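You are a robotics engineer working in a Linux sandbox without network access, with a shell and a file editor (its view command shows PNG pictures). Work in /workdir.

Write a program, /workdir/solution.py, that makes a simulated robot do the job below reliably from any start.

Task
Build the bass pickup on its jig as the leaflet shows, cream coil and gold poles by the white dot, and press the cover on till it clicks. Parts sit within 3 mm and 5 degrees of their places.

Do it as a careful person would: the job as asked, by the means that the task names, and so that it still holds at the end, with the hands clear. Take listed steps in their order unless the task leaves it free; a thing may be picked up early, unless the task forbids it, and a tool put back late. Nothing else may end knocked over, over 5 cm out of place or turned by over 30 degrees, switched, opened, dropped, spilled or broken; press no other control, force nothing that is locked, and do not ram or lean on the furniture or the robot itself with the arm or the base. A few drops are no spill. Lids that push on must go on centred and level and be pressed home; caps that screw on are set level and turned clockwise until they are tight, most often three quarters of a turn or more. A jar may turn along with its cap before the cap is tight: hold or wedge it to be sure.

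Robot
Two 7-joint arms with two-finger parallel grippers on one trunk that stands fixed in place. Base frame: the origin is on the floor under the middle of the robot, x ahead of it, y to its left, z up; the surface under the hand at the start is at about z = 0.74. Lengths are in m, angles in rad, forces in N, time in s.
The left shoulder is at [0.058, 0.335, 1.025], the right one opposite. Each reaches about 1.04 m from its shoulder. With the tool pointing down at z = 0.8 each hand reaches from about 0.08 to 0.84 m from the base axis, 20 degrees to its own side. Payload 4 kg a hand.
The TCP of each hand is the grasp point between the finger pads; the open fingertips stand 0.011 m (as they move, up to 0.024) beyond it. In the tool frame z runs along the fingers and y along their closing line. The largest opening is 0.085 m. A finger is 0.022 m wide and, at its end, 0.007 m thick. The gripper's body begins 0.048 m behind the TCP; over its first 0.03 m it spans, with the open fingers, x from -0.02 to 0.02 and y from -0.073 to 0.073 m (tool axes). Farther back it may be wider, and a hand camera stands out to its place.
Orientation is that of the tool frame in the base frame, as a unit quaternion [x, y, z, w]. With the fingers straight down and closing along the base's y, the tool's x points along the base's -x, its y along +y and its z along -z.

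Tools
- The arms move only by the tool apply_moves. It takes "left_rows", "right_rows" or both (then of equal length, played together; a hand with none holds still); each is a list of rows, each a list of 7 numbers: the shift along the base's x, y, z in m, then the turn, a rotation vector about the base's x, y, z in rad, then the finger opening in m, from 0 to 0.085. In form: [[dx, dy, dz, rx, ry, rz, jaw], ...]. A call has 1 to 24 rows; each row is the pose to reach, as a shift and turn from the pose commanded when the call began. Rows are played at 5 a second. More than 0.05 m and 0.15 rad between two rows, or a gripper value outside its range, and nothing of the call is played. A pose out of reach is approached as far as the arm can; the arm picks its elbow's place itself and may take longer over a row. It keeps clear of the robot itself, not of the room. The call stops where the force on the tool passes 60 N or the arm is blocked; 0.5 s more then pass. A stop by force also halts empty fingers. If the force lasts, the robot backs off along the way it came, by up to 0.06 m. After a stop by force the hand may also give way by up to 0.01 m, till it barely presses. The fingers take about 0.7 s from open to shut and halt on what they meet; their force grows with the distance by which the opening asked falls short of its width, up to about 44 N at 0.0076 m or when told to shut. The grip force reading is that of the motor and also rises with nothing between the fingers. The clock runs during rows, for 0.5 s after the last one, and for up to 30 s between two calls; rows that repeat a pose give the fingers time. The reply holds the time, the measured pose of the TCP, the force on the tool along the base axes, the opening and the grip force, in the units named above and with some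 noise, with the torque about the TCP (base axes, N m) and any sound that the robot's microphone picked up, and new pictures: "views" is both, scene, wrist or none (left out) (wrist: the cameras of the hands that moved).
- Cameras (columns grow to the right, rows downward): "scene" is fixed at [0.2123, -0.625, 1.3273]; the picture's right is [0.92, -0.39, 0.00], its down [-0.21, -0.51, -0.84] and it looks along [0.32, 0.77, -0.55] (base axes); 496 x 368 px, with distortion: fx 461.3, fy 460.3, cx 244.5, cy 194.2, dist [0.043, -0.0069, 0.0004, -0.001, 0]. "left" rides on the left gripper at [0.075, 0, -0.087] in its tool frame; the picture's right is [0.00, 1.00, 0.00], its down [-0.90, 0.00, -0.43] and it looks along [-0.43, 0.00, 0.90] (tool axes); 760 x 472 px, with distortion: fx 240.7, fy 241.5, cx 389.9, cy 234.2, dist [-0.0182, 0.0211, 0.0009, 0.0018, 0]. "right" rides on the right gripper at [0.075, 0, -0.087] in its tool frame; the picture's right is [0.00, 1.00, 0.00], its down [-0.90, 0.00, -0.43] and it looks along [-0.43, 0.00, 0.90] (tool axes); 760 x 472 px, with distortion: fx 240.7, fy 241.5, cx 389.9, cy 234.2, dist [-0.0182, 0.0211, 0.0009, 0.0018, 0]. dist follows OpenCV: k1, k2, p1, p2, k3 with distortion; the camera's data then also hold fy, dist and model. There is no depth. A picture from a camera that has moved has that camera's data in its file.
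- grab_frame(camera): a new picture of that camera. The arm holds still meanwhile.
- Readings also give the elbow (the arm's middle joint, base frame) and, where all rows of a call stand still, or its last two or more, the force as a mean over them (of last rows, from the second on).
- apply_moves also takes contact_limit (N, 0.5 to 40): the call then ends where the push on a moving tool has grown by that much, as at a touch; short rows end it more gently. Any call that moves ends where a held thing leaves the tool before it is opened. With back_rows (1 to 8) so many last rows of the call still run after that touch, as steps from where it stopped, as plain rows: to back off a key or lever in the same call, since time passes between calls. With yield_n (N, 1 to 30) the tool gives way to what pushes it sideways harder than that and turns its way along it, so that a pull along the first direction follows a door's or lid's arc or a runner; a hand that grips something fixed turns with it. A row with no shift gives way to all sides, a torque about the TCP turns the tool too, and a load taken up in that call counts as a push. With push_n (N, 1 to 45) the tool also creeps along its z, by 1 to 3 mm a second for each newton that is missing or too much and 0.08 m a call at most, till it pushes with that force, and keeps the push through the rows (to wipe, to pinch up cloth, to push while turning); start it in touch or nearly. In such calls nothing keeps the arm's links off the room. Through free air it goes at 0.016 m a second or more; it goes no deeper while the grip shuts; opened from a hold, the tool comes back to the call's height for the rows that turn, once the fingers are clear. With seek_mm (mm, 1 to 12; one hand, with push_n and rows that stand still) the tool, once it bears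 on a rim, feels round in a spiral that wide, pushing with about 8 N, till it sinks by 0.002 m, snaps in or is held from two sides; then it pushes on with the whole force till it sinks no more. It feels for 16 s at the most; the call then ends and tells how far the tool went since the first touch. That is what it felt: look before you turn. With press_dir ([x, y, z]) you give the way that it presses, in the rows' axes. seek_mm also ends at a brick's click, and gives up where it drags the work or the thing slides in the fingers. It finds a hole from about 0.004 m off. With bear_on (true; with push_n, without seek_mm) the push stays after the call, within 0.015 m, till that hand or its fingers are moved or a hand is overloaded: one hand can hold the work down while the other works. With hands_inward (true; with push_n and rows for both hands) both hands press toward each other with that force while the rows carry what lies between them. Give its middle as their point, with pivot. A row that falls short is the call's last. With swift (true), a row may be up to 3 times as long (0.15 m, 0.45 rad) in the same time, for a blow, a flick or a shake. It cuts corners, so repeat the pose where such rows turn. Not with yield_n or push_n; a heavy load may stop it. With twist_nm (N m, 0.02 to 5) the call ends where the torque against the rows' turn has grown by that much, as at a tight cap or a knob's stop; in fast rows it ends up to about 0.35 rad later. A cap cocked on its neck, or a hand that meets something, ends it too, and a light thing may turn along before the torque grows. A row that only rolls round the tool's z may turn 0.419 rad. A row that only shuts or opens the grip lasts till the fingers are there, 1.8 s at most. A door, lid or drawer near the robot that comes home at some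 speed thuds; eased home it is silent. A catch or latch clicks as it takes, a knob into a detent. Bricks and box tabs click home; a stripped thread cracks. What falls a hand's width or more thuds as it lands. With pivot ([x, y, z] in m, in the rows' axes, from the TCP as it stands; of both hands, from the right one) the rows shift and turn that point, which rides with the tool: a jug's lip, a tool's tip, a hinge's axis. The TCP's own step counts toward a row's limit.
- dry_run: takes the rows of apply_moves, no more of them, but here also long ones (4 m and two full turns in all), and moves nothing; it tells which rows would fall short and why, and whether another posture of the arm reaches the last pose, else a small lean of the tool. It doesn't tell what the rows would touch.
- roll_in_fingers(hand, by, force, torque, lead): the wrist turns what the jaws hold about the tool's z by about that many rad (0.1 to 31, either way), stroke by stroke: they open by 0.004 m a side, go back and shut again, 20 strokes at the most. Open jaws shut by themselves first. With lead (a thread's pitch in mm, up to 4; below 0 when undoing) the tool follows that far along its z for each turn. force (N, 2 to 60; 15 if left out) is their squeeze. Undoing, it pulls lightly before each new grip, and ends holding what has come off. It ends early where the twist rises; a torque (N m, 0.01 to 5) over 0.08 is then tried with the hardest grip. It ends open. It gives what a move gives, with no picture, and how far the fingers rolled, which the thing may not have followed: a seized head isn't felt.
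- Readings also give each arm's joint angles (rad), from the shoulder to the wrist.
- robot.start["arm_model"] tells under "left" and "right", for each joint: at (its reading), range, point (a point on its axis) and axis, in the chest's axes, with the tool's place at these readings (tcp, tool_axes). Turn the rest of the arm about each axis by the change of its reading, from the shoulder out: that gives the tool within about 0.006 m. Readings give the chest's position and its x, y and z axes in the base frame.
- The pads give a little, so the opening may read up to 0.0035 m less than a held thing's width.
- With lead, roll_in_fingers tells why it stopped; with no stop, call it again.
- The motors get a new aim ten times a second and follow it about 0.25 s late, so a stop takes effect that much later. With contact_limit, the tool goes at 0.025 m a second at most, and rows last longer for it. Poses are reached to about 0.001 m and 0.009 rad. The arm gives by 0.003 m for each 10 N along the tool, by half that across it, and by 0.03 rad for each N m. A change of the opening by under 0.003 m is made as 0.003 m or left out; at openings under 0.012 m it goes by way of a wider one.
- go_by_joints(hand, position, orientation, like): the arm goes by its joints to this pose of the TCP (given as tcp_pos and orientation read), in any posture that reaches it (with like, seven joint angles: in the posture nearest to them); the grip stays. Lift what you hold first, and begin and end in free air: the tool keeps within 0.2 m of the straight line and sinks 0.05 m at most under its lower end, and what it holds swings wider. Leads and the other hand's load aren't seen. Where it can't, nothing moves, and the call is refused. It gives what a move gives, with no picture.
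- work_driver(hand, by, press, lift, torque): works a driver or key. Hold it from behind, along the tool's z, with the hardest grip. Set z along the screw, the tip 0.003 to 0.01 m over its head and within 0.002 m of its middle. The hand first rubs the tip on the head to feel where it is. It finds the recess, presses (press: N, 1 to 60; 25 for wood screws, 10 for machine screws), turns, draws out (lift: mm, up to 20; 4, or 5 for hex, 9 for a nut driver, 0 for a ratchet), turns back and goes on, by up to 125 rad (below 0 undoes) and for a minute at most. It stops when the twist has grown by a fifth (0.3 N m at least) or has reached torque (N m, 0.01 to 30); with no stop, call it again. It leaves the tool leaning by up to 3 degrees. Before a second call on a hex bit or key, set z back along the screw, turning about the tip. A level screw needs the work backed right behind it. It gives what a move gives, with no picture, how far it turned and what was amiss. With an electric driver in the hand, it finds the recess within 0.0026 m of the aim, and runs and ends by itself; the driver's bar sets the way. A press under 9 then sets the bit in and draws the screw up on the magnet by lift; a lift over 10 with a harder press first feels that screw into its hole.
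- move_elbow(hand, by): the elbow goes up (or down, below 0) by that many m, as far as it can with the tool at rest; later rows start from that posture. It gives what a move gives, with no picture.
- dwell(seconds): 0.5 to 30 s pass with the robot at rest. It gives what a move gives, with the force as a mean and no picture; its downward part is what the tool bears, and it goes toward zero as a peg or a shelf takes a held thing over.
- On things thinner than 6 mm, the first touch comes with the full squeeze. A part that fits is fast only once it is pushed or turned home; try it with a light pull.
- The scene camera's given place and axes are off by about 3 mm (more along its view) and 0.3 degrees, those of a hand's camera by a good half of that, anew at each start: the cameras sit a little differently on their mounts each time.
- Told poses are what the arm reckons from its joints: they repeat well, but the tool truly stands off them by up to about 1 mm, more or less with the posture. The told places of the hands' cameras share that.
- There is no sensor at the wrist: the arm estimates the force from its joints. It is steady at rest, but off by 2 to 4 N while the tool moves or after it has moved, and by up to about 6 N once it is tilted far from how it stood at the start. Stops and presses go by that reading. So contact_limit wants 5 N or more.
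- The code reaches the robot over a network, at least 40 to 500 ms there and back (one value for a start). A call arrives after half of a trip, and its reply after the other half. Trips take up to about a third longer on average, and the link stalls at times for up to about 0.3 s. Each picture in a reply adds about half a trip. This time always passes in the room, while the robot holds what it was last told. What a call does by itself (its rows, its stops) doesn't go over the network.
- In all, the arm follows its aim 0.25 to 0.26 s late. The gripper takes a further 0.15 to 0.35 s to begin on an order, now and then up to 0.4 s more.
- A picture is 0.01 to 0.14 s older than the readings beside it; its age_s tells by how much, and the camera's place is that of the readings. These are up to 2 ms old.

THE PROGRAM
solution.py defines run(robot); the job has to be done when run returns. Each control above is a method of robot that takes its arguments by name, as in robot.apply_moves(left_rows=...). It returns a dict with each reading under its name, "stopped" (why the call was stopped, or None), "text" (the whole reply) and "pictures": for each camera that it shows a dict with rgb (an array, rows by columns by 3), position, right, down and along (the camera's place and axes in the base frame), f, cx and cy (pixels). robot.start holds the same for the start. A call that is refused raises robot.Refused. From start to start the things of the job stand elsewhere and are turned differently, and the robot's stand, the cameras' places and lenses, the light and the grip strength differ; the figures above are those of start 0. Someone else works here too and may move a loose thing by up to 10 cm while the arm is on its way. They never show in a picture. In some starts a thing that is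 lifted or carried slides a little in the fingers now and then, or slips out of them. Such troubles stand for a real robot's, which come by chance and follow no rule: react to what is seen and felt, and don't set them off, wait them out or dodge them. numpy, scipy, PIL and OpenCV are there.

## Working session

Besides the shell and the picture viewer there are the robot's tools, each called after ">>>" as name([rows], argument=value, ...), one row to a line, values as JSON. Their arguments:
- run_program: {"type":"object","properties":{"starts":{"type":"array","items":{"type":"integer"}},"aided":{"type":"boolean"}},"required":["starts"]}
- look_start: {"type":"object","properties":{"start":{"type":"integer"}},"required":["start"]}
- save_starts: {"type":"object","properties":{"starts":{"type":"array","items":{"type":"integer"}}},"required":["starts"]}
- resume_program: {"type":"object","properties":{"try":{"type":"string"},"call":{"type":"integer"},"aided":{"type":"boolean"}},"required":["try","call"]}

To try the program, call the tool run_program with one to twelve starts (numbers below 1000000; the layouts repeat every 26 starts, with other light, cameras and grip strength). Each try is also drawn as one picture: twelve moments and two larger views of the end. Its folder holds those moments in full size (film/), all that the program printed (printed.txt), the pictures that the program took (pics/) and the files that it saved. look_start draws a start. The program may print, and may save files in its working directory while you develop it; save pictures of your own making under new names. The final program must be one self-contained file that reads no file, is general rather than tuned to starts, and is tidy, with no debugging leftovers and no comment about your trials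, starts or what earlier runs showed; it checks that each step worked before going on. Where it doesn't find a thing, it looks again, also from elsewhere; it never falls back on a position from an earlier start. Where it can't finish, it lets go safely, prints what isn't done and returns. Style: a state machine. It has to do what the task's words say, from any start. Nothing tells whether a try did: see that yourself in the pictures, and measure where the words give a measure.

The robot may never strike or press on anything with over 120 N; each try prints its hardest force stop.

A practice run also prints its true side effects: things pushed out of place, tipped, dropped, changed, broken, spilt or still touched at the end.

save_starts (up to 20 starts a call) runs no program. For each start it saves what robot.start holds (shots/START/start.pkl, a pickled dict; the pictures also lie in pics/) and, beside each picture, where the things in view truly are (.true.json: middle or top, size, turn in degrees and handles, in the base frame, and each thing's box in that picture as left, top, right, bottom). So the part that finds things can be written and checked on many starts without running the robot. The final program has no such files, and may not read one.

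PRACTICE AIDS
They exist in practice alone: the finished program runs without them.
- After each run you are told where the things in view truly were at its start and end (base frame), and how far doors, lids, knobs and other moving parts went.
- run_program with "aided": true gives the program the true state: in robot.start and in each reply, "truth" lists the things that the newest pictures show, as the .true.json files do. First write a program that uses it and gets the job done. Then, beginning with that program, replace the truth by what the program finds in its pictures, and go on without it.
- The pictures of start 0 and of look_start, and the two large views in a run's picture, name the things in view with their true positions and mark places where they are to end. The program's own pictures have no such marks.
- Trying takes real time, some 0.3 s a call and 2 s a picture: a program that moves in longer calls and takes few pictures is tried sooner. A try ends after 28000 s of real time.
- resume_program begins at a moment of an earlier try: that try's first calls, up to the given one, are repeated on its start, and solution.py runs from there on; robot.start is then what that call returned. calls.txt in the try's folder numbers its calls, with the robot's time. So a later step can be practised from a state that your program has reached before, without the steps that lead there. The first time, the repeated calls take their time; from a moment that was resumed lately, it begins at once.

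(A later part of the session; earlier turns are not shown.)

```bash
cd /workdir && cat p1_core.py p2_shapes.py
```

```text
from copy import copy
from dataclasses import dataclass, field
from functools import cache, cached_property, partial
from itertools import chain, product

import cv2
import numpy as np
from scipy.spatial.transform import Rotation

MM = 0.001
DEG = np.pi / 180


# --------------------------------------------------------------------------------------
# Poses (4 x 4 matrices)
# --------------------------------------------------------------------------------------

def pose(position=(0, 0, 0), turn=(0, 0, 0)):
    """A pose from a position and a rotation vector."""
    result = np.eye(4)
    result[:3, :3] = Rotation.from_rotvec(turn).as_matrix()
    result[:3, 3] = position
    return result


def flat(x, y, z, yaw):
    return pose((x, y, z), (0, 0, yaw))


def shifted(start, shift):
    """The pose moved along the base's axes."""
    return pose(shift) @ start


def raised(start, height):
    return shifted(start, (0, 0, height))


def carry(frame, points):
    """Points given in a frame, in the frame's parent."""
    return np.asarray(points, float) @ frame[:3, :3].T + frame[:3, 3]


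def inverse(frame):
    return np.linalg.inv(frame)


def turn_of(frame):
    return Rotation.from_matrix(frame[:3, :3]).as_rotvec()


def yaw_of(frame):
    return np.arctan2(frame[1, 0], frame[0, 0])


def tilt_of(frame):
    """The angle between a frame's z and the vertical, whichever end is up."""
    return np.arccos(min(1.0, abs(frame[2, 2])))


def wrapped(angle, period=2 * np.pi):
    return (angle + period / 2) % period - period / 2


POINTING_DOWN = pose(turn=(0, np.pi, 0))
HALF_TURN = pose(turn=(0, 0, np.pi))


def tool_pose(position, yaw, lean=(0, 0)):
    """The tool pointing down, turned by yaw, with its tip then swung along lean (x, y; rad)."""
    return pose(position, (lean[1], -lean[0], 0)) @ flat(0, 0, 0, yaw) @ POINTING_DOWN


def tool_angles(tool):
    """The yaw and the lean of a tool pose."""
    out = tool[:2, 2]
    lean = out * np.arccos(np.clip(-tool[2, 2], -1, 1)) / max(np.linalg.norm(out), 1e-9)
    return yaw_of(pose(turn=(-lean[1], lean[0], 0)) @ tool @ POINTING_DOWN), lean


def close(first, second, distance, angle):
    """Whether two poses differ by less than a distance and an angle."""
    offset = inverse(first) @ second
    return np.linalg.norm(offset[:3, 3]) < distance and np.linalg.norm(turn_of(offset)) < angle


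# --------------------------------------------------------------------------------------
# Shapes. A thing's frame lies in the middle of its foot, with x along its length.
# An edge sample is a row of 10: point, tangent, outward direction, and whether the inner
# side is the brighter (1), the darker (-1) or either (0).
# --------------------------------------------------------------------------------------

HOLE_ROW = np.array([-28.5, -9.5, 9.5, 28.5]) * MM
ROW_OFFSET = 11.3 * MM
POLE_RADIUS = 4.75 * MM
POLE_LENGTH = 22 * MM


def ring(x, y, z, radius, count, shade=0):
    angle = (np.arange(count) + 0.5) * 2 * np.pi / count
    cos, sin, zero = np.cos(angle), np.sin(angle), np.zeros(count)
    return np.column_stack([x + radius * cos, y + radius * sin, zero + z,
                            -sin, cos, zero, cos, sin, zero, zero + shade])


def outline(corners, z, spacing, spare=1.5 * MM, least=3):
    """Samples along a counter-clockwise polygon, clear of its corners."""
    rows = []
    for start, end in zip(corners, np.roll(corners, -1, 0)):
        length = np.linalg.norm(end - start)
        tx, ty = (end - start) / length
        for run in np.linspace(spare, length - spare, max(least, int(length / spacing))):
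            rows.append([start[0] + tx * run, start[1] + ty * run, z, tx, ty, 0, ty, -tx, 0, 0])
    return np.array(rows)


def rectangle(half_x, half_y):
    return np.array([(1, -1), (1, 1), (-1, 1), (-1, -1)]) * (half_x, half_y)


def box(low, high):
    return np.array(list(product(*zip(low, high))))


def coil_outline():
    rows = []
    for sx, sy in product((-1, 1), repeat=2):
        arc = ring(sx * 34 * MM, sy * 2 * MM, 13 * MM, 9 * MM, 16)
        rows.append(arc[(arc[:, 6] * sx > 0) & (arc[:, 7] * sy > 0)])
    straight = outline(rectangle(34 * MM, 11 * MM), 13 * MM, 4 * MM)
    return np.vstack(rows + [straight[straight[:, 6] == 0]])


def holes(xs, ys, z, radius, count, shade=-1):
    return np.vstack([ring(x, y, z, radius, count, shade) for x in xs for y in ys])


@dataclass(eq=False)
class Shape:
    """A block with an outline (rim), marks on its top and a colour relative to the table's."""
    name: str
    size: np.ndarray
    face: float
    colour: tuple
    rim: np.ndarray
    wall: float = 0.0
    marks: np.ndarray = field(default_factory=lambda: np.zeros((0, 10)))
    solids: list = field(default_factory=list)

    def edges(self, eye):
        """What shows from the eye: the outline against the background, and the marks."""
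        level = self.rim[:, 2].max(initial=0)
        facing = ((eye - self.rim[:, :3]) * self.rim[:, 6:9]).sum(1) > 0
        foot = self.rim[facing != (eye[2] < level - self.wall)]
        foot[:, 2] -= self.wall
        return np.vstack([self.rim[facing != (eye[2] > level)], foot] + [self.marks] * int(eye[2] > level))

    def body_points(self):
        """Points that show the shape's colour."""
        points = np.full((21, 3), self.face)
        points[:, 0] = np.linspace(-0.36, 0.36, len(points)) * self.size[0]
        points[:, 1] = np.resize((-0.38, 0.38), len(points)) * self.size[1]
        return points

    def corners(self, margin=0.0):
        half = self.size[:2] / 2 + margin
        return box((*-half, 0), (*half, self.size[2]))


class Pole(Shape):
    def edges(self, eye):
        """The ends that show from the eye and the two sides of the barrel."""
        toward = eye[:2] / max(np.linalg.norm(eye[:2]), 1e-9)
        rows = []
        for end, shoulder, shows in ((POLE_LENGTH, POLE_LENGTH - MM, eye[2] > POLE_LENGTH + 0.02),
                                     (0, MM, eye[2] < -0.02)):
            circle = ring(0, 0, shoulder, POLE_RADIUS, 20)
            if shows:
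                rows += [circle, ring(0, 0, end, POLE_RADIUS - MM, 12)]
            else:
                rows.append(circle[circle[:, 6:8] @ toward > 0.3])
        slant = np.linalg.norm(eye[:2]) / np.linalg.norm(eye)
        for sign, z in product((-1, 1), np.linspace(2 * MM, 20 * MM, int(12 * slant))):
            nx, ny = -sign * toward[1], sign * toward[0]
            rows.append([[nx * POLE_RADIUS, ny * POLE_RADIUS, z, 0, 0, 1, nx, ny, 0, 0]])
        return np.vstack(rows)


class Barrel(Shape):
    def edges(self, eye):
        """The streaks of light and shade along the side of a pole that faces the eye."""
        angles = np.arctan2(eye[1], eye[0]) + np.arcsin(np.linspace(-0.9, 0.9, 7))
        return np.array([[POLE_RADIUS * cos, POLE_RADIUS * sin, z, 0, 0, 1, -sin, cos, 0, 0]
                         for cos, sin in zip(np.cos(angles), np.sin(angles)) for z in np.linspace(4, 18, 6) * MM])


class CoilOnEdge(Shape):
    def edges(self, eye):
        """Both flanges' rims where they face the eye, and all of a flange whose face shows."""
        rim, marks = (stood_up(rows) for rows in (self.rim, self.marks))
        facing = ((eye - rim[:, :3]) * rim[:, 6:9]).sum(1) > 0.03
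        across = np.eye(10)[1]
        rows = [rim[facing] + y * across for y in millimetres(-6.5, -5.3, 5.3, 6.5)]
        if abs(eye[1]) > 0.25 * np.linalg.norm(eye):
            rows.append(np.vstack([rim[~facing], marks]) + np.sign(eye[1]) * 6.5 * MM * across)
        return np.vstack(rows)

    def body_points(self):
        return super().body_points() * (1, 0.4, 1)


@dataclass(eq=False)
class OverturnedCover(Shape):
    """The cover on its side or on its back; usual is where its usual frame then lies."""
    usual: np.ndarray = None

    def edges(self, eye):
        """The outline, and the holes as far as they show from outside or through the open side."""
        eye = carry(inverse(self.usual), eye)
        rows = COVER.edges(eye)
        if eye[2] < 0:
            inner = COVER.marks - MM * np.eye(10)[2]
            crossing = inner[:, :2] + (eye[:2] - inner[:, :2]) * inner[:, 2:3] / (inner[:, 2:3] - eye[2])
            rows = np.vstack([rows, inner[(abs(crossing) < COVER.size[:2] / 2 - 3 * MM).all(1)]])
        turn = self.usual[:3, :3].T
        return np.hstack([carry(self.usual, rows[:, :3]), rows[:, 3:6] @ turn, rows[:, 6:9] @ turn, rows[:, 9:]])


def stood_up(rows):
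    """Edge samples of a coil's face, laid into the middle plane of a coil that stands on its edge."""
    rows = rows[:, [0, 2, 1, 3, 5, 4, 6, 8, 7, 9]]
    rows[:, 1], rows[:, 2] = 0, rows[:, 2] + 11 * MM
    return rows


def millimetres(*values):
    return np.array(values, float) * MM


def blocks(*sizes):
    """Boxes on the foot, mirrored in x and y: (x, y, half length, half width, height) in mm."""
    return [box((sx * x - dx, sy * y - dy, 0), (sx * x + dx, sy * y + dy, z)) * MM
            for x, y, dx, dy, z in sizes for sx, sy in product((-1, 1), repeat=2)]


# A colour is a range each of brightness, of red over green and of green over blue.
PLATE_CORNERS = millimetres((46, -25), (46, -7), (60, -7), (60, 7), (46, 7), (46, 25))
COIL_RIM = coil_outline()
COIL_SOLID = np.vstack([COIL_RIM[:, :3], COIL_RIM[:, :3] * (1, 1, 0)])
COIL_MARKS = np.vstack([holes(HOLE_ROW, [0], 13 * MM, 5.05 * MM, 16),
                        holes(millimetres(-38.2, 38.2), [0], 13 * MM, 1.9 * MM, 8)])
BAR_RIM = outline(rectangle(31.85 * MM, 5.95 * MM), 5.65 * MM, 1.5 * MM, least=12)
BAR_EDGE_RIM = outline(rectangle(31.85 * MM, 2.85 * MM), 11.75 * MM, 1.5 * MM, MM, least=12)
COPPER = ((0.25, 1.8), (0.47, 1.05), (0.3, 0.58))
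DEEP_RED = ((0.1, 1.2), (0.85, 3.0), (-0.25, 0.2))
JIG_SCREWS = holes(millimetres(-69, 69), millimetres(-39, 39), 20.2 * MM, 3.5 * MM, 16, 1)
JIG_DOT = ring(0, 38 * MM, 20 * MM, 7 * MM, 32, 1)

JIG = Shape("jig", millimetres(160, 100, 20), 20 * MM, ((0.25, 0.85), (0.27, 0.85), (0.02, 0.36)),
            outline(rectangle(80 * MM, 50 * MM), 19.5 * MM, 8 * MM, 4 * MM), 19.5 * MM,
            np.vstack([JIG_SCREWS, JIG_DOT]), blocks((40, 25, 40, 25, 20), (54, 0, 2, 2, 28)))
JIG_MARKS = Shape("jig's marks", JIG.size, JIG.face, JIG.colour, np.zeros((0, 10)), 0.0, JIG.marks)
HOLDER = Shape("pole holder", millimetres(144, 72, 15), 15 * MM,
               ((0.65, 1.4), (0.18, 0.45), (0.2, 0.46)),
               outline(rectangle(72 * MM, 36 * MM), 15 * MM, 6 * MM), 15 * MM)
PLATE = Shape("base plate", millimetres(120, 50, 17.5), 1.5 * MM,
              ((0.3, 2.5), (-0.15, 0.65), (0.42, 1.2)),
              outline(np.vstack([PLATE_CORNERS, -PLATE_CORNERS]), 1.5 * MM, 3 * MM), 1.5 * MM,
              holes(millimetres(-54, 54), [0], 1.1 * MM, 2.5 * MM, 12, 0),
              blocks((23, 12.5, 23, 12.5, 1.5), (53, 0, 7, 7, 1.5), (20, 21.5, 20, 1, 7.5),
                     (38.2, 11.3, 1.5, 1.5, 17.5)))
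BAR = Shape("ferrite bar", millimetres(64, 12, 6), 6 * MM, ((0.3, 0.72), (-0.1, 0.14), (-0.15, 0.1)),
            BAR_RIM, 5.2 * MM, BAR_RIM[BAR_RIM[:, 3] == 0])
CREAM = Shape("cream coil", millimetres(86, 22, 13), 13 * MM, ((0.95, 2.5), (-0.1, 0.16), (0.09, 0.34)),
              COIL_RIM, 0.6 * MM, COIL_MARKS, [COIL_SOLID])
BLACK = Shape("black coil", millimetres(86, 22, 13), 13 * MM, ((0.12, 0.52), (-0.12, 0.2), (-0.15, 0.16)),
              COIL_RIM, 0.6 * MM, COIL_MARKS, [COIL_SOLID])
COVER = Shape("cover", millimetres(92, 50, 21), 21 * MM, ((0.25, 1.2), (0.85, 2.0), (-0.15, 0.15)),
              outline(rectangle(46 * MM, 25 * MM), 21 * MM, 4 * MM, 4 * MM), 21 * MM,
              holes(HOLE_ROW, (-ROW_OFFSET, ROW_OFFSET), 21 * MM, 5.6 * MM, 12))
GOLD = Pole("gold pole", millimetres(9.5, 9.5, 22), POLE_LENGTH,
            ((0.2, 2.5), (-0.15, 0.7), (0.3, 1.3)), ring(0, 0, POLE_LENGTH, POLE_RADIUS, 16))
SILVER = Pole("silver pole", GOLD.size, POLE_LENGTH,
              ((0.3, 2.5), (-0.15, 0.2), (-0.15, 0.2)), GOLD.rim)
POLE_HEAD = Shape("pole's head", GOLD.size, POLE_LENGTH, GOLD.colour,
                  ring(0, 0, POLE_LENGTH - MM, POLE_RADIUS, 24), 0.0,
                  ring(0, 0, POLE_LENGTH, POLE_RADIUS - MM, 16))
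POLE_BARREL = Barrel("pole's barrel", GOLD.size, POLE_LENGTH, GOLD.colour, GOLD.rim)
LYING_POLE = Shape("lying pole", millimetres(22, 9.5, 9.5), 2 * POLE_RADIUS, GOLD.colour,
                   outline(rectangle(POLE_LENGTH / 2, POLE_RADIUS), 2 * POLE_RADIUS, 2 * MM))
ON_EDGE = {coil: CoilOnEdge(coil.name + " on its edge", millimetres(86, 13, 22), 21 * MM, COPPER,
                            coil.rim, 0.0, coil.marks) for coil in (CREAM, BLACK)}
ON_EDGE[BAR] = Shape("ferrite bar on its edge", millimetres(64, 6, 12), 12 * MM, BAR.colour,
                     BAR_EDGE_RIM, 11.4 * MM, BAR_EDGE_RIM)
ON_EDGE[COVER] = OverturnedCover("cover on its side", millimetres(92, 21, 50), 50 * MM, DEEP_RED, COVER.rim,
                                 usual=pose(millimetres(0, -10.5, 25), (-np.pi / 2, 0, 0)))
ON_BACK = OverturnedCover("cover on its back", COVER.size, 15 * MM, DEEP_RED, COVER.rim,
                          usual=pose(millimetres(0, 0, 21), (np.pi, 0, 0)))
LAID_FLAT = {ON_BACK: COVER} | {on_edge: shape for shape, on_edge in ON_EDGE.items()}
BARS = (BAR, ON_EDGE[BAR])
TABLE_COLOUR = ((0.5, 1.3), (-0.07, 0.09), (-0.08, 0.09))


def tip_length(width):
    """How far the fingertips stand beyond the TCP at this opening."""
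    return np.interp(width, millimetres(0, 22, 35, 50, 60, 70, 85),
                     millimetres(24, 24, 23.1, 21, 18.9, 16.3, 11.2))


def finger_hulls(width):
    """Corner points, in the tool frame, of each finger's pad, back and links."""
    gap, tip = width / 2, tip_length(width)
    pad = box((-11 * MM, gap, tip - 40 * MM), (11 * MM, gap + 7 * MM, tip))
    back = box((-9 * MM, gap + 7 * MM, tip - 50 * MM), (9 * MM, gap + 15 * MM, tip - 11 * MM))
    links = np.vstack([box((-19 * MM, gap + 2 * MM, tip - 46 * MM), (19 * MM, gap + 22 * MM, tip - 38 * MM)),
                       box((-20 * MM, 8 * MM, -70 * MM), (20 * MM, 73 * MM, -55 * MM))])
    return [hull * (1, sign, 1) for hull in (pad, back, links) for sign in (-1, 1)]
```

```bash
cd /workdir && cat p3_vision.py
```

```text
# --------------------------------------------------------------------------------------
# Pictures
# --------------------------------------------------------------------------------------

def sample(image, pixels, blend=cv2.INTER_LINEAR):
    """The image at a 2D array of pixel positions; zero off the picture."""
    return cv2.remap(image, pixels.astype(np.float32), None, blend)


def likeness(tones, colour):
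    """From 0 to 1: how well tones lie in the ranges of a colour."""
    low, high = np.array(colour, np.float32).T
    return np.clip(0.5 + np.minimum(tones - low, high - tones) / (0.12, 0.06, 0.06), 0, 1).min(-1)


def camera_pose(picture):
    """The camera's pose as the robot tells it."""
    axes = np.column_stack([picture[axis] for axis in ("right", "down", "along")])
    return pose(picture["position"], Rotation.from_matrix(axes).as_rotvec())


class View:
    """A picture from a hand's camera, with the hand as it stood then."""

    def __init__(self, picture, hand):
        self.hand, self.tool, self.width = hand, hand.tool, hand.width
        self.rgb = np.asarray(picture["rgb"], np.float32)
        self.focal = np.array([picture["f"], picture.get("fy", picture["f"])])
        self.middle = np.array([picture["cx"], picture["cy"]])
        self.dist = np.array(picture.get("dist", np.zeros(5)), float)
        self.grains = {}

    @property
    def camera(self):
        return self.tool @ self.hand.mount

    def project(self, points, camera=None):
        """The pixels of points of the base frame; far off the picture for those out of view."""
        camera = self.camera if camera is None else camera
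        local = (np.asarray(points) - camera[:3, 3]) @ camera[:3, :3]
        depth = np.maximum(local[..., 2], 1e-4)
        x, y = np.clip(local[..., 0] / depth, -3, 3), np.clip(local[..., 1] / depth, -3, 3)
        k1, k2, p1, p2, k3 = self.dist
        r2 = x * x + y * y
        capped = np.minimum(r2, 4.0)
        scale = 1 + capped * (k1 + capped * (k2 + capped * k3))
        return np.stack([x * scale + 2 * p1 * x * y + p2 * (r2 + 2 * x * x),
                         y * scale + 2 * p2 * x * y + p1 * (r2 + 2 * y * y)],
                        -1) * self.focal + self.middle

    def mask_without(self, hulls, mask):
        """A copy of the mask with the pictures of these convex bodies cut out."""
        mask = mask.copy()
        for hull in hulls:
            corners = cv2.convexHull(np.round(self.project(hull)).astype(np.int32))
            cv2.fillConvexPoly(mask, corners, 0)
        return mask

    def behind(self, hulls):
        """The same view without what these convex bodies hide."""
        view = copy(self)
        view.tones, view.clear = self.tones, self.mask_without(hulls, self.clear)
        return view

    @cached_property
    def clear(self):
        """1 where the gripper does not cover the picture."""
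        mask = np.zeros(self.rgb.shape[:2], np.float32)
        palm = self.project(carry(self.tool, (0, 0, -40 * MM)))[1]
        mask[3:int(palm), 3:-3] = 1
        mask = self.mask_without([carry(self.tool, hull) for hull in finger_hulls(self.width)], mask)
        return cv2.erode(mask, np.ones((3, 3), np.uint8))

    @cached_property
    def tones(self):
        """Brightness, red over green and green over blue, all relative to the table's grey."""
        rgb = cv2.GaussianBlur(self.rgb, (0, 0), 0.7)
        pixels = rgb[::4, ::4][self.clear[::4, ::4] > 0]
        peak = pixels.max(1)
        grey = pixels[(peak - pixels.min(1) < 0.3 * peak) & (peak > 50)]
        rgb = rgb / np.median(grey if len(grey) > 100 else pixels + 1, 0)
        bright = rgb.mean(2)
        return np.dstack([bright, (rgb[..., 0] - rgb[..., 1]) / (bright + 0.02),
                          (rgb[..., 1] - rgb[..., 2]) / (bright + 0.02)]).astype(np.float32)

    def grain(self, *kind):
        if kind not in self.grains:
            self.grains[kind] = edge_field(self.rgb, *kind)
        return self.grains[kind]


def edge_field(rgb, blur, crisp=False):
    """Each pixel's edge direction as a doubled angle, 1 long on clear edges, 0 on plain areas.

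    With crisp, the soft edges of shadows do not count."""
    level = np.sqrt(cv2.GaussianBlur(rgb, (0, 0), blur) + 10)
    gx, gy = (cv2.Sobel(level, -1, dx, 1 - dx) / 8 for dx in (1, 0))
    xx, yy, xy = (gx * gx).mean(2), (gy * gy).mean(2), (gx * gy).mean(2)
    weight = 1 / (xx + yy + 0.012)
    if crisp:
        weight *= 1.15 * np.clip((xx + yy) / (cv2.GaussianBlur(xx + yy, (0, 0), 2.5) + 1e-6) - 0.7, 0, 1)
    return np.dstack([xx - yy, 2 * xy]) * weight[..., None]


# --------------------------------------------------------------------------------------
# Fitting shapes to pictures
# --------------------------------------------------------------------------------------

def edges_in(view, shape, place, mask):
    """The shape's edge samples that are open to the view, their pixels and outward normals."""
    edges = shape.edges(carry(inverse(place), view.camera[:3, 3]))
    pixels, along, out = (view.project(carry(place, edges[:, :3] + 1e-4 * shift))
                          for shift in (0, edges[:, 3:6], edges[:, 6:9]))
    normals = (along - pixels)[:, ::-1] * (1, -1)
    normals /= np.linalg.norm(normals, axis=1, keepdims=True) + 1e-12
    normals *= np.where(((out - pixels) * normals).sum(1) < 0, -1, 1)[:, None]
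    shown = sample(mask, pixels[None])[0] > 0.99
    return edges[shown], pixels[shown], normals[shown]


def projected(view, trials, points):
    """The pixels of a thing's points, a row for each trial pose."""
    return view.project(points @ trials[:, :3, :3].transpose(0, 2, 1) + trials[:, None, :3, 3])


def agreement(views, shape, place, trials, blur=0.7):
    """For each trial pose near a place: how well the pictures' edges bear it out (up to 1)."""
    total, count = np.zeros(len(trials)), 0
    for view in views:
        edges, _, normals = edges_in(view, shape, place, view.clear)
        if len(edges):
            doubled = np.column_stack([normals[:, 0] ** 2 - normals[:, 1] ** 2, 2 * normals.prod(1)])
            grain = view.grain(blur, shape in BARS and blur < 1)
            total += (sample(grain, projected(view, trials, edges[:, :3])) * doubled).sum((1, 2))
            count += len(edges)
    return total / max(count, 20)


def support(views, shape, place):
    return agreement(views, shape, place, place[None])[0]


def varied(place, steps):
    """The place moved by each row of steps along and about its own axes."""
    moves = np.tile(np.eye(4), (len(steps), 1, 1))
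    moves[:, :3, :3], moves[:, :3, 3] = Rotation.from_rotvec(steps[:, 3:]).as_matrix(), steps[:, :3]
    return place @ moves


def comb(views, shape, place, reach, step, blur=0.7):
    """The best pose on a grid round a place, with a reach and a step for each of its own axes."""
    counts = np.round(reach / np.maximum(step, 1e-9))
    trials = varied(place, np.array(list(product(*(np.arange(-count, count + 1) for count in counts)))) * step)
    return trials[np.argmax(agreement(views, shape, place, trials, blur))]


def home_in(views, shape, place):
    """The best pose in all six freedoms, by random trials that close in on colour and edges."""
    draws = np.random.default_rng(0)
    mean, spread = np.zeros(6), np.diag(freedom(6, 4, 7, 12, 9, 5) ** 2)
    for blur in (2.5,) * 6 + (1.4,) * 5 + (0.7,) * 4:
        steps = draws.multivariate_normal(mean, spread, 400)
        trials = varied(place, steps)
        score = agreement(views, shape, varied(place, mean[None])[0], trials, blur) + 0.4 * np.mean(
            [likeness(sample(view.tones, projected(view, trials, shape.body_points())), shape.colour)
             for view in views], (0, 2))
        best = steps[np.argsort(score)[-40:]]
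        mean, spread = best.mean(0), 0.25 * spread + 0.75 * np.cov(best.T)
    return refine(views, shape, varied(place, mean[None])[0], freedom(1.5, 1.5, 1.5, 3, 2, 1.5))


def nearest_edges(view, shape, place, reach, mask):
    """Edge samples paired with the strongest picture edge within reach (pixels) of each."""
    edges, pixels, normals = edges_in(view, shape, place, mask)
    if not len(edges):
        return edges[:, :3], pixels, normals
    offsets = np.arange(-reach - 0.75, reach + 0.76, 0.25)
    profile = sample(view.rgb, pixels[:, None] + normals[:, None] * offsets[:, None], cv2.INTER_CUBIC)
    fall = profile[:, :-4] - profile[:, 4:]
    strength = np.where(edges[:, 9:] == 0, np.linalg.norm(fall, axis=2),
                        fall.sum(2) * edges[:, 9:] / np.sqrt(3))
    peak = strength.argmax(1)
    good = (peak > 0) & (peak < strength.shape[1] - 1) & (strength.max(1) > 6)
    before, at, after = (strength[good, peak[good] + step] for step in (-1, 0, 1))
    found = offsets[peak[good] + 2] + 0.125 * (before - after) / np.minimum(before - 2 * at + after, -1e-6)
    return edges[good, :3], pixels[good] + normals[good] * found[:, None], normals[good]


def adjust(views, pairs, placed, guess, reach):
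    """The values, each of unit spread, for which placed(values) lays the samples on their edges."""
    def misses(values):
        place = placed(values)
        return np.concatenate([((view.project(carry(place, points)) - pixels) * normals).sum(1)
                               for view, (points, pixels, normals) in zip(views, pairs)])

    unit = np.eye(len(guess))
    for _ in range(4):
        off = misses(guess)
        slopes = np.array([misses(guess + 0.01 * step) - off for step in unit]) / 0.01
        weighted = slopes / (0.25 + (off / (0.6 * reach)) ** 2)
        guess = guess - np.linalg.solve(weighted @ slopes.T + unit, weighted @ off + guess)
    return guess


def refine(views, shape, place, spread, hidden=(), reaches=(2.5, 1.5, 1.25), expected=None):
    """Fits a pose to the edges; spread is how far it may stray from the expected, by axis."""
    expected = place if expected is None else expected
    masks = [view.mask_without(hidden, view.clear) for view in views]
    spread = np.maximum(spread, 1e-7)
    offset = inverse(expected) @ place
    guess = np.r_[offset[:3, 3], turn_of(offset)] / spread

    def placed(values):
        return expected @ pose(*np.split(values * spread, 2))

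    for reach in reaches:
        pairs = [nearest_edges(view, shape, placed(guess), reach, mask)
                 for view, mask in zip(views, masks)]
        guess = adjust(views, pairs, placed, guess, reach)
    return placed(guess)


def freedom(x=0.0, y=0.0, z=0.0, roll=0.0, pitch=0.0, yaw=0.0):
    """Six amounts from millimetres and degrees."""
    return np.array([x * MM, y * MM, z * MM, roll * DEG, pitch * DEG, yaw * DEG])


def colour_share(views, shape, place):
    """How much of a block's top has its colour, in the view where most has."""
    shares = [0.0]
    for view in views:
        pixels = view.project(carry(place, shape.body_points()))[None]
        shown = sample(view.clear, pixels)[0] > 0.99
        if shown.sum() > 5:
            shares.append(likeness(sample(view.tones, pixels)[0][shown], shape.colour).mean())
    return max(shares)


def best_views(views, place, count):
    """The views that show a place from nearest and most from above."""
    around = carry(place, box((-0.012, -0.012, 0), (0.012, 0.012, 0.02)))
    rated = []
    for view in views:
        ray = view.camera[:3, 3] - place[:3, 3]
        if sample(view.clear, view.project(around)[None]).min() > 0.99:
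            rated.append((np.linalg.norm(ray) ** 2 / ray[2], len(rated), view))
    return [view for *_, view in sorted(rated)[:count]]


# --------------------------------------------------------------------------------------
# Finding things on the table
# --------------------------------------------------------------------------------------

LEAST_MERIT, SURE_MERIT = 0.56, 0.72


class Plan:
    """A grid over the table: rows run along the base's x, columns along its y."""

    def __init__(self, low, high, cell):
        self.low, self.cell = np.array(low), cell
        self.xy = np.dstack(np.meshgrid(np.arange(low[0], high[0], cell),
                                        np.arange(low[1], high[1], cell), indexing="ij"))

    def seen(self, view, z):
        """The pixel of each cell at this height, and how well the view shows it."""
        points = np.dstack([self.xy, np.full(self.xy.shape[:2], z)])
        pixels = view.project(points).astype(np.float32)
        ray = view.camera[:3, 3] - points
        steep = ray[..., 2] / np.linalg.norm(ray, axis=2)
        shown = sample(cv2.erode(view.clear, np.ones((7, 7), np.uint8)), pixels)
        return pixels, (shown * np.where(steep > 0.5, steep ** 4, 0)).astype(np.float32)

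    def blend(self, views, z, layer):
        """The mean over the views of layer(view, pixels)."""
        total, weights = 0, 0.05
        for view in views:
            pixels, weight = self.seen(view, z)
            if weight.any():
                values = np.atleast_3d(layer(view, pixels))
                total, weights = total + values * weight[..., None], weights + weight[..., None]
        return (total / weights).astype(np.float32)

    def cells(self, points):
        """Column and row of points of the base frame."""
        return ((np.asarray(points)[..., :2] - self.low) / self.cell)[..., ::-1]

    def cover(self, image, points, value):
        corners = cv2.convexHull(np.round(self.cells(points)).astype(np.int32))
        cv2.fillConvexPoly(image, corners, value)

    def peaks(self, score, apart, floor, count):
        """The strongest local maxima, as (row, column)."""
        size = 2 * int(apart / self.cell) + 1
        top = (score >= cv2.dilate(score, np.ones((size, size), np.uint8))) & (score > floor)
        cells = []
        for cell in sorted(zip(*np.nonzero(top)), key=lambda cell: -score[cell]):
            if len(cells) < count and all(np.hypot(*np.subtract(cell, other)) > size / 2 for other in cells):
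                cells.append(cell)
        return cells


@dataclass(eq=False)
class Thing:
    shape: Shape
    place: np.ndarray

    def corners(self, margin=0.0):
        return carry(self.place, self.shape.corners(margin))

    @property
    def middle(self):
        return carry(self.place, (0, 0, self.shape.size[2] / 2))

    @property
    def solids(self):
        return [carry(self.place, solid) for solid in self.shape.solids] or [self.corners()]

    @property
    def on_its_side(self):
        return tilt_of(self.place) > 55 * DEG

    def sliding(self, shift, turn):
        """The freedom, by its own axes, that it has on a level surface (mm, degrees)."""
        upward = abs(self.place[2, :3]) > 0.7
        turns = turn * upward * (1, 1, not isinstance(self.shape, Pole))
        return freedom(*shift * ~upward, *turns)

    def distance(self, point):
        """How far a point lies from its outline, as seen from above; 0 inside."""
        outline = cv2.convexHull(self.corners()[:, :2].astype(np.float32))
        return max(0.0, -cv2.pointPolygonTest(outline, tuple(map(float, point[:2])), True))


def squared(thing, axis):
    """The thing, turned about its middle by the least that lays one of its edges along an axis."""
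    edge = thing.place[:3, np.argmax(abs(thing.place[axis, :3]))]
    turn, _ = Rotation.align_vectors([np.eye(3)[axis] * np.sign(edge[axis])], [edge])
    return Thing(thing.shape, pose(thing.middle, turn.as_rotvec()) @ shifted(thing.place, -thing.middle))


def block_hints(views, plan, shape, level, taken, count):
    """Flat poses at this height where the block's colour fills its outline, each with a score."""
    tint = plan.blend(views, level + shape.face,
                      lambda view, pixels: likeness(sample(view.tones, pixels), shape.colour))[..., 0]
    for thing in taken:
        if thing.place[2, 3] + thing.shape.face > level + 8 * MM:
            plan.cover(tint, thing.corners(), 0)
    reach = int((shape.size[0] / 2 + 12 * MM) / plan.cell)
    x, y = np.mgrid[-reach:reach + 1, -reach:reach + 1] * plan.cell
    yaws, scores = np.arange(0, np.pi, 7.5 * DEG), []
    for yaw in yaws:
        outside = np.maximum(abs(x * np.cos(yaw) + y * np.sin(yaw)) - shape.size[0] / 2,
                             abs(y * np.cos(yaw) - x * np.sin(yaw)) - shape.size[1] / 2)
        inner, border = outside < 0, (outside > MM) & (outside < 8 * MM)
        scores.append(cv2.filter2D(tint, -1, inner / inner.sum() - border / border.sum(),
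                                   borderType=cv2.BORDER_CONSTANT))
    best, turn = np.max(scores, 0), np.argmax(scores, 0)
    return [(best[cell], flat(*plan.xy[cell], level, yaws[turn[cell]]))
            for cell in plan.peaks(best, 15 * MM, 0.15, count)]


def likeliest(hints, shape, doubt):
    return [place for _, place in sorted(hints, key=lambda hint: 2 * doubt(Thing(shape, hint[1])) - hint[0])]


def block_merit(views, shape, place):
    return support(views, shape, place) * (colour_share(views, shape, place) > 0.35)


def find_block(views, plan, shape, floor, taken, doubt, count=3):
    """The best match of a block that rests on the table, and its merit less the doubt(thing)."""
    best, found = -np.inf, None
    for place in likeliest(block_hints(views, plan, shape, floor, taken, 50), shape, doubt)[:20]:
        near = best_views(views, place, count)
        if near and best < SURE_MERIT:
            if isinstance(shape, OverturnedCover):
                place = comb(near, shape, place, freedom(20, 20, yaw=15), freedom(2.5, 2.5, yaw=3), blur=1.4)
            place = comb(near, shape, place, freedom(7.5, 7.5, yaw=7.5), freedom(1.25, 1.25, yaw=1.25))
            thing = Thing(shape, refine(near, shape, place, freedom(2, 2, yaw=2), reaches=(1.5, 1.25)))
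            merit = block_merit(near, shape, thing.place)
            print("block", shape.name, np.round(thing.middle / MM), round(merit, 2), round(doubt(thing), 2)) if merit > 0.5 and (shape in BARS or shape in LAID_FLAT) else 0  # DEV
            if merit > LEAST_MERIT and merit - doubt(thing) > best:
                best, found = merit - doubt(thing), thing
    return best, found


def find_fallen(views, plan, shape, floor, taken, doubt):
    """The same for a block that lies askew or on other things."""
    hints = [hint for level in floor + millimetres(4, 13, 21, 28, 38)
             for hint in block_hints(views, plan, shape, level, taken, 6)]
    best, found = -np.inf, None
    for place in likeliest(hints, shape, doubt)[:12]:
        near = best_views(views, place, 4)
        if len(near) > 1 and best < SURE_MERIT:
            thing = Thing(shape, home_in(near, shape, place))
            level = refine(near, shape, squared(thing, 2).place, freedom(2, 2, 2, yaw=2))
            if tilt_of(thing.place) < 30 * DEG and support(near, shape, level) > support(near, shape, thing.place) - 0.05:
                thing.place = level
            merit = block_merit(near, shape, thing.place) * (thing.corners()[:, 2].min() > floor - 3 * MM)
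            print("fallen", shape.name, np.round(thing.middle / MM), round(tilt_of(thing.place) / DEG), round(merit, 2)) if merit > 0.45 else 0  # DEV
            if merit > LEAST_MERIT and merit - doubt(thing) > best:
                best, found = merit - doubt(thing), thing
    return best, found


def find_jig(views, plan, floor):
    """The jig, turned so that its dot lies on its own +y side."""
    _, jig = find_block(views, plan, JIG, floor, [], lambda thing: 0, count=1)
    if jig:
        def whiteness(place):
            spot = carry(place, box(millimetres(-3, 35, 20), millimetres(3, 41, 20)))
            return sum(sample(view.tones, view.project(spot)[None])[0, :, 0].mean()
                       for view in best_views(views, place, 4))
        jig.place = max((jig.place, jig.place @ HALF_TURN), key=whiteness)
    return jig


def calibrate(hand, views, jig):
    """Fits the camera's mount and the jig's place to the jig's marks; tells how well they fit."""
    pairs = []
    for view in views:
        place = comb([view], JIG, jig.place, freedom(12, 12, yaw=2), freedom(0.75, 0.75, yaw=1))
        place = refine([view], JIG_MARKS, place, freedom(2, 2, 4, 0.5, 0.5, 1), reaches=(4, 3, 2))
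        pairs.append(nearest_edges(view, JIG_MARKS, place, 1.5, view.clear))
    spread = np.r_[freedom(3, 3, 3, 0.4, 0.4, 0.4), 10 * MM, 10 * MM, 3 * DEG]

    def placed(values):
        shift = values * spread
        hand.mount = hand.told_mount @ pose(shift[:3], shift[3:6])
        return jig.place @ flat(shift[6], shift[7], 0, shift[8])

    guess = np.zeros(len(spread))
    for reach in (20, 4, 1.5, 1.25):
        guess = adjust(views, pairs, placed, guess, reach)
        if reach < 5:
            pairs = [nearest_edges(view, JIG_MARKS, placed(guess), 1.5, view.clear) for view in views]
    jig.place = placed(guess)
    return support(views, JIG_MARKS, jig.place)


def ring_kernel(radius, cell):
    """Filters for the two layers of an edge field that answer 1 to a circle of this radius."""
    reach = int(radius / cell) + 2
    y, x = np.mgrid[-reach:reach + 1, -reach:reach + 1] * cell
    weight = np.clip(1 - abs(np.hypot(x, y) - radius) / (1.2 * cell), 0, 1)
    angle = 2 * np.arctan2(y, x)
    return np.cos(angle) * weight / weight.sum(), np.sin(angle) * weight / weight.sum()


def disc_scores(views, plan, z):
    """For each cell: how well the views show the round top of a pole there, at this height."""
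    kernels = ring_kernel(POLE_RADIUS - 0.4 * MM, plan.cell)

    def layer(view, pixels):
        grain = edge_field(sample(view.rgb, pixels), 0.6)
        return sum(cv2.filter2D(grain[..., k], -1, kernel) for k, kernel in enumerate(kernels))

    return plan.blend(views, z, layer)[..., 0]


def goldness(views, place):
    """The share of a pole's picture that is yellow, glare apart."""
    body = carry(place, np.vstack([ring(0, 0, z, 2.5 * MM, 8)[:, :3] for z in np.linspace(4, 22, 7) * MM]))
    tones = []
    for view in views:
        pixels = view.project(body)[None]
        usable = (sample(view.clear, pixels)[0] > 0.99) & (sample(view.rgb, pixels)[0].min(1) < 235)
        tones += list(sample(view.tones, pixels)[0, usable, 2])
    return np.mean(np.array(tones + [0]) > 0.3)


def pole_of(views, place):
    """A pole of the metal that the views show at this place."""
    return Thing(GOLD if goldness(views, place) > 0.22 else SILVER, place)


def head_brightness(views, place):
    """How bright a pole's top is in the view where it is darkest; a hole is dark in all."""
    top = carry(place, ring(0, 0, POLE_LENGTH, 2 * MM, 8)[:, :3])
    return min(np.median(sample(view.tones, view.project(top)[None])[0, :, 0]) for view in views)


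def pole_merit(views, pole):
    """How well the views show a pole. One that lies also has streaks, which end where it does."""
    outline = support(views, GOLD, pole.place)
    if not pole.on_its_side:
        return outline
    trials = np.array([pole.place @ pose((0, 0, z)) for z in (0, -POLE_LENGTH, POLE_LENGTH)])
    streaks, *beyond = agreement(views, POLE_BARREL, pole.place, trials)
    return (outline + streaks - max(0, *beyond) / 2) / 2


def standing_poles(views, plan, z, allowed, leaning=False, among_holes=False):
    """Poles that stand at this height on the allowed cells, each with its merit."""
    score = disc_scores(views, plan, z + POLE_LENGTH - 0.5 * MM) * allowed
    for cell in plan.peaks(score, 6 * MM, 0.35, 14):
        place = flat(*plan.xy[cell], z, 0)
        near = best_views(views, place, 4)
        if len(near) > among_holes and (not among_holes or head_brightness(near, place) > 0.22):
            if leaning:
                place = leaning_pole(near, place)
            else:
                place = refine(near, GOLD, place, freedom(1.5, 1.5), reaches=(2, 1.5, 1.25))
            yield support(near, GOLD, place), pole_of(near, place)


def leaning_pole(views, place):
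    """Fits a pole that may lean, turning it about its top, which shows best."""
    top = pose((0, 0, POLE_LENGTH))
    trials = np.array([place @ top @ pose((0, 0, z), (roll, pitch, 0)) @ inverse(top)
                       for z in millimetres(-2, 0) for roll, pitch in product(np.arange(-3, 4) * 6 * DEG, repeat=2)])
    place = trials[np.argmax(agreement(views, GOLD, place, trials))]
    return refine(views, GOLD, place, freedom(3, 3, 2, 8, 8), reaches=(1.5, 1.5, 1.25))


def lying_pose(x, y, z, yaw):
    """The pose of a pole that lies at this height with its middle over x, y."""
    return flat(x, y, z + POLE_RADIUS, yaw) @ pose((-POLE_LENGTH / 2, 0, 0), (0, np.pi / 2, 0))


def lying_poles(views, plan, z, allowed, slack=0.0, screens=()):
    """Poles that lie at this height on the allowed cells, each with its merit; screens may hide part of them."""
    grain = plan.blend(views, z + POLE_RADIUS, lambda view, pixels: edge_field(sample(view.rgb, pixels), 0.6))
    reach = int(15 * MM / plan.cell)
    x, y = np.mgrid[-reach:reach + 1, -reach:reach + 1] * plan.cell
    yaws, scores = np.arange(0, np.pi, 10 * DEG), []
    for yaw in yaws:
        along, across = abs(x * np.cos(yaw) + y * np.sin(yaw)), abs(y * np.cos(yaw) - x * np.sin(yaw))
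        sides = (abs(across - POLE_RADIUS) < MM) & (along < 9 * MM)
        ends = (abs(along - POLE_LENGTH / 2) < 1.2 * MM) & (across < 3 * MM)
        scores.append(cv2.filter2D(grain @ np.float32((np.cos(2 * yaw), -np.sin(2 * yaw))), -1,
                                   0.6 * sides / sides.sum() - 0.4 * ends / ends.sum()))
    for cell in plan.peaks(np.max(scores, 0) * allowed, 8 * MM, 0.22, 8):
        place = lying_pose(*plan.xy[cell], z, yaws[np.argmax([score[cell] for score in scores])])
        near = [view.behind(screens) for view in best_views(views, place, 4)]
        if near:
            pole = pole_of(near, refine(near, GOLD, place, freedom(slack / MM, 2, 2, 8), reaches=(2, 1.5, 1.25)))
            yield pole_merit(near, pole), pole


# --------------------------------------------------------------------------------------
# Parts in the hand and on their seats
# --------------------------------------------------------------------------------------

def held_pose(view, held):
    """Where the view shows a held block; None if it has slid too far to be fitted as it is."""
    shape, expected = held.shape, view.tool @ held.place
    unmoved = comb([view], shape, expected, freedom(1), freedom(0.25))
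    unmoved = refine([view], shape, unmoved, freedom(0.5, 0.5, yaw=0.7), reaches=(1.5, 1.25))
    place = comb([view], shape, expected, freedom(1, 0, 7, 0, 12), freedom(1, 0, 0.5, 0, 1))
    place = refine([view], shape, place, freedom(0.5, 0.5, 1, 0.5, 1.5, 0.7))
    print("free", np.round((inverse(expected) @ place)[:3, 3] / MM, 1), round(turn_of(inverse(expected) @ place)[1] / DEG, 1), round(support([view], shape, place), 2), end=" ")  # DEV
    if (support([view], shape, unmoved) > support([view], shape, place) - 0.1
            and close(unmoved, expected, 1.1 * MM, 2 * DEG)):
        place = unmoved
    off = inverse(expected) @ place  # DEV
    print("held", np.round(off[:3, 3] / MM, 1), np.round(turn_of(off) / DEG, 1), round(support([view], shape, place), 2))  # DEV
    return place if support([view], shape, place) > 0.6 and close(place, expected, 6 * MM, 8 * DEG) else None


def seated_offset(views, shape, seat):
    """How a part that is on or above its seat stands off it; None if it is not there."""
    if isinstance(shape, Pole):
        rises = np.array([seat @ pose((0, 0, z)) for z in np.arange(-1, 19, 0.5) * MM])
        place = rises[np.argmax(agreement(views, POLE_HEAD, seat, rises))]
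        place = refine(views, POLE_HEAD, place, freedom(0.4, 0.4, 1), reaches=(1.5, 1.25))
        merit, least = support(views, POLE_HEAD, place) * (head_brightness(views, place) > 0.4), 0.3
        print("bright", round(head_brightness(views, place), 2), end=" ")  # DEV
    else:
        rises = np.array([seat @ pose((x, y, z), (0, pitch, 0)) for x, y, z, pitch in product(
            millimetres(-1, 0, 1), millimetres(-1, 0, 1), np.arange(0, 21) * MM, np.arange(-6, 7) * 1.5 * DEG)])
        place = rises[np.argmax(agreement(views, shape, seat, rises))]
        place = refine(views, shape, place, freedom(1, 1, 1.5, 1, 1.5, 1))
        merit, least = block_merit(views, shape, place), 0.65
    offset = inverse(seat) @ place
    print("seated", np.round(offset[:3, 3] / MM, 1), np.round(turn_of(offset) / DEG, 1), round(merit, 2))  # DEV
    return offset if merit > least and np.linalg.norm(offset[:2, 3]) < 2.5 * MM and abs(yaw_of(offset)) < 3 * DEG else None
```

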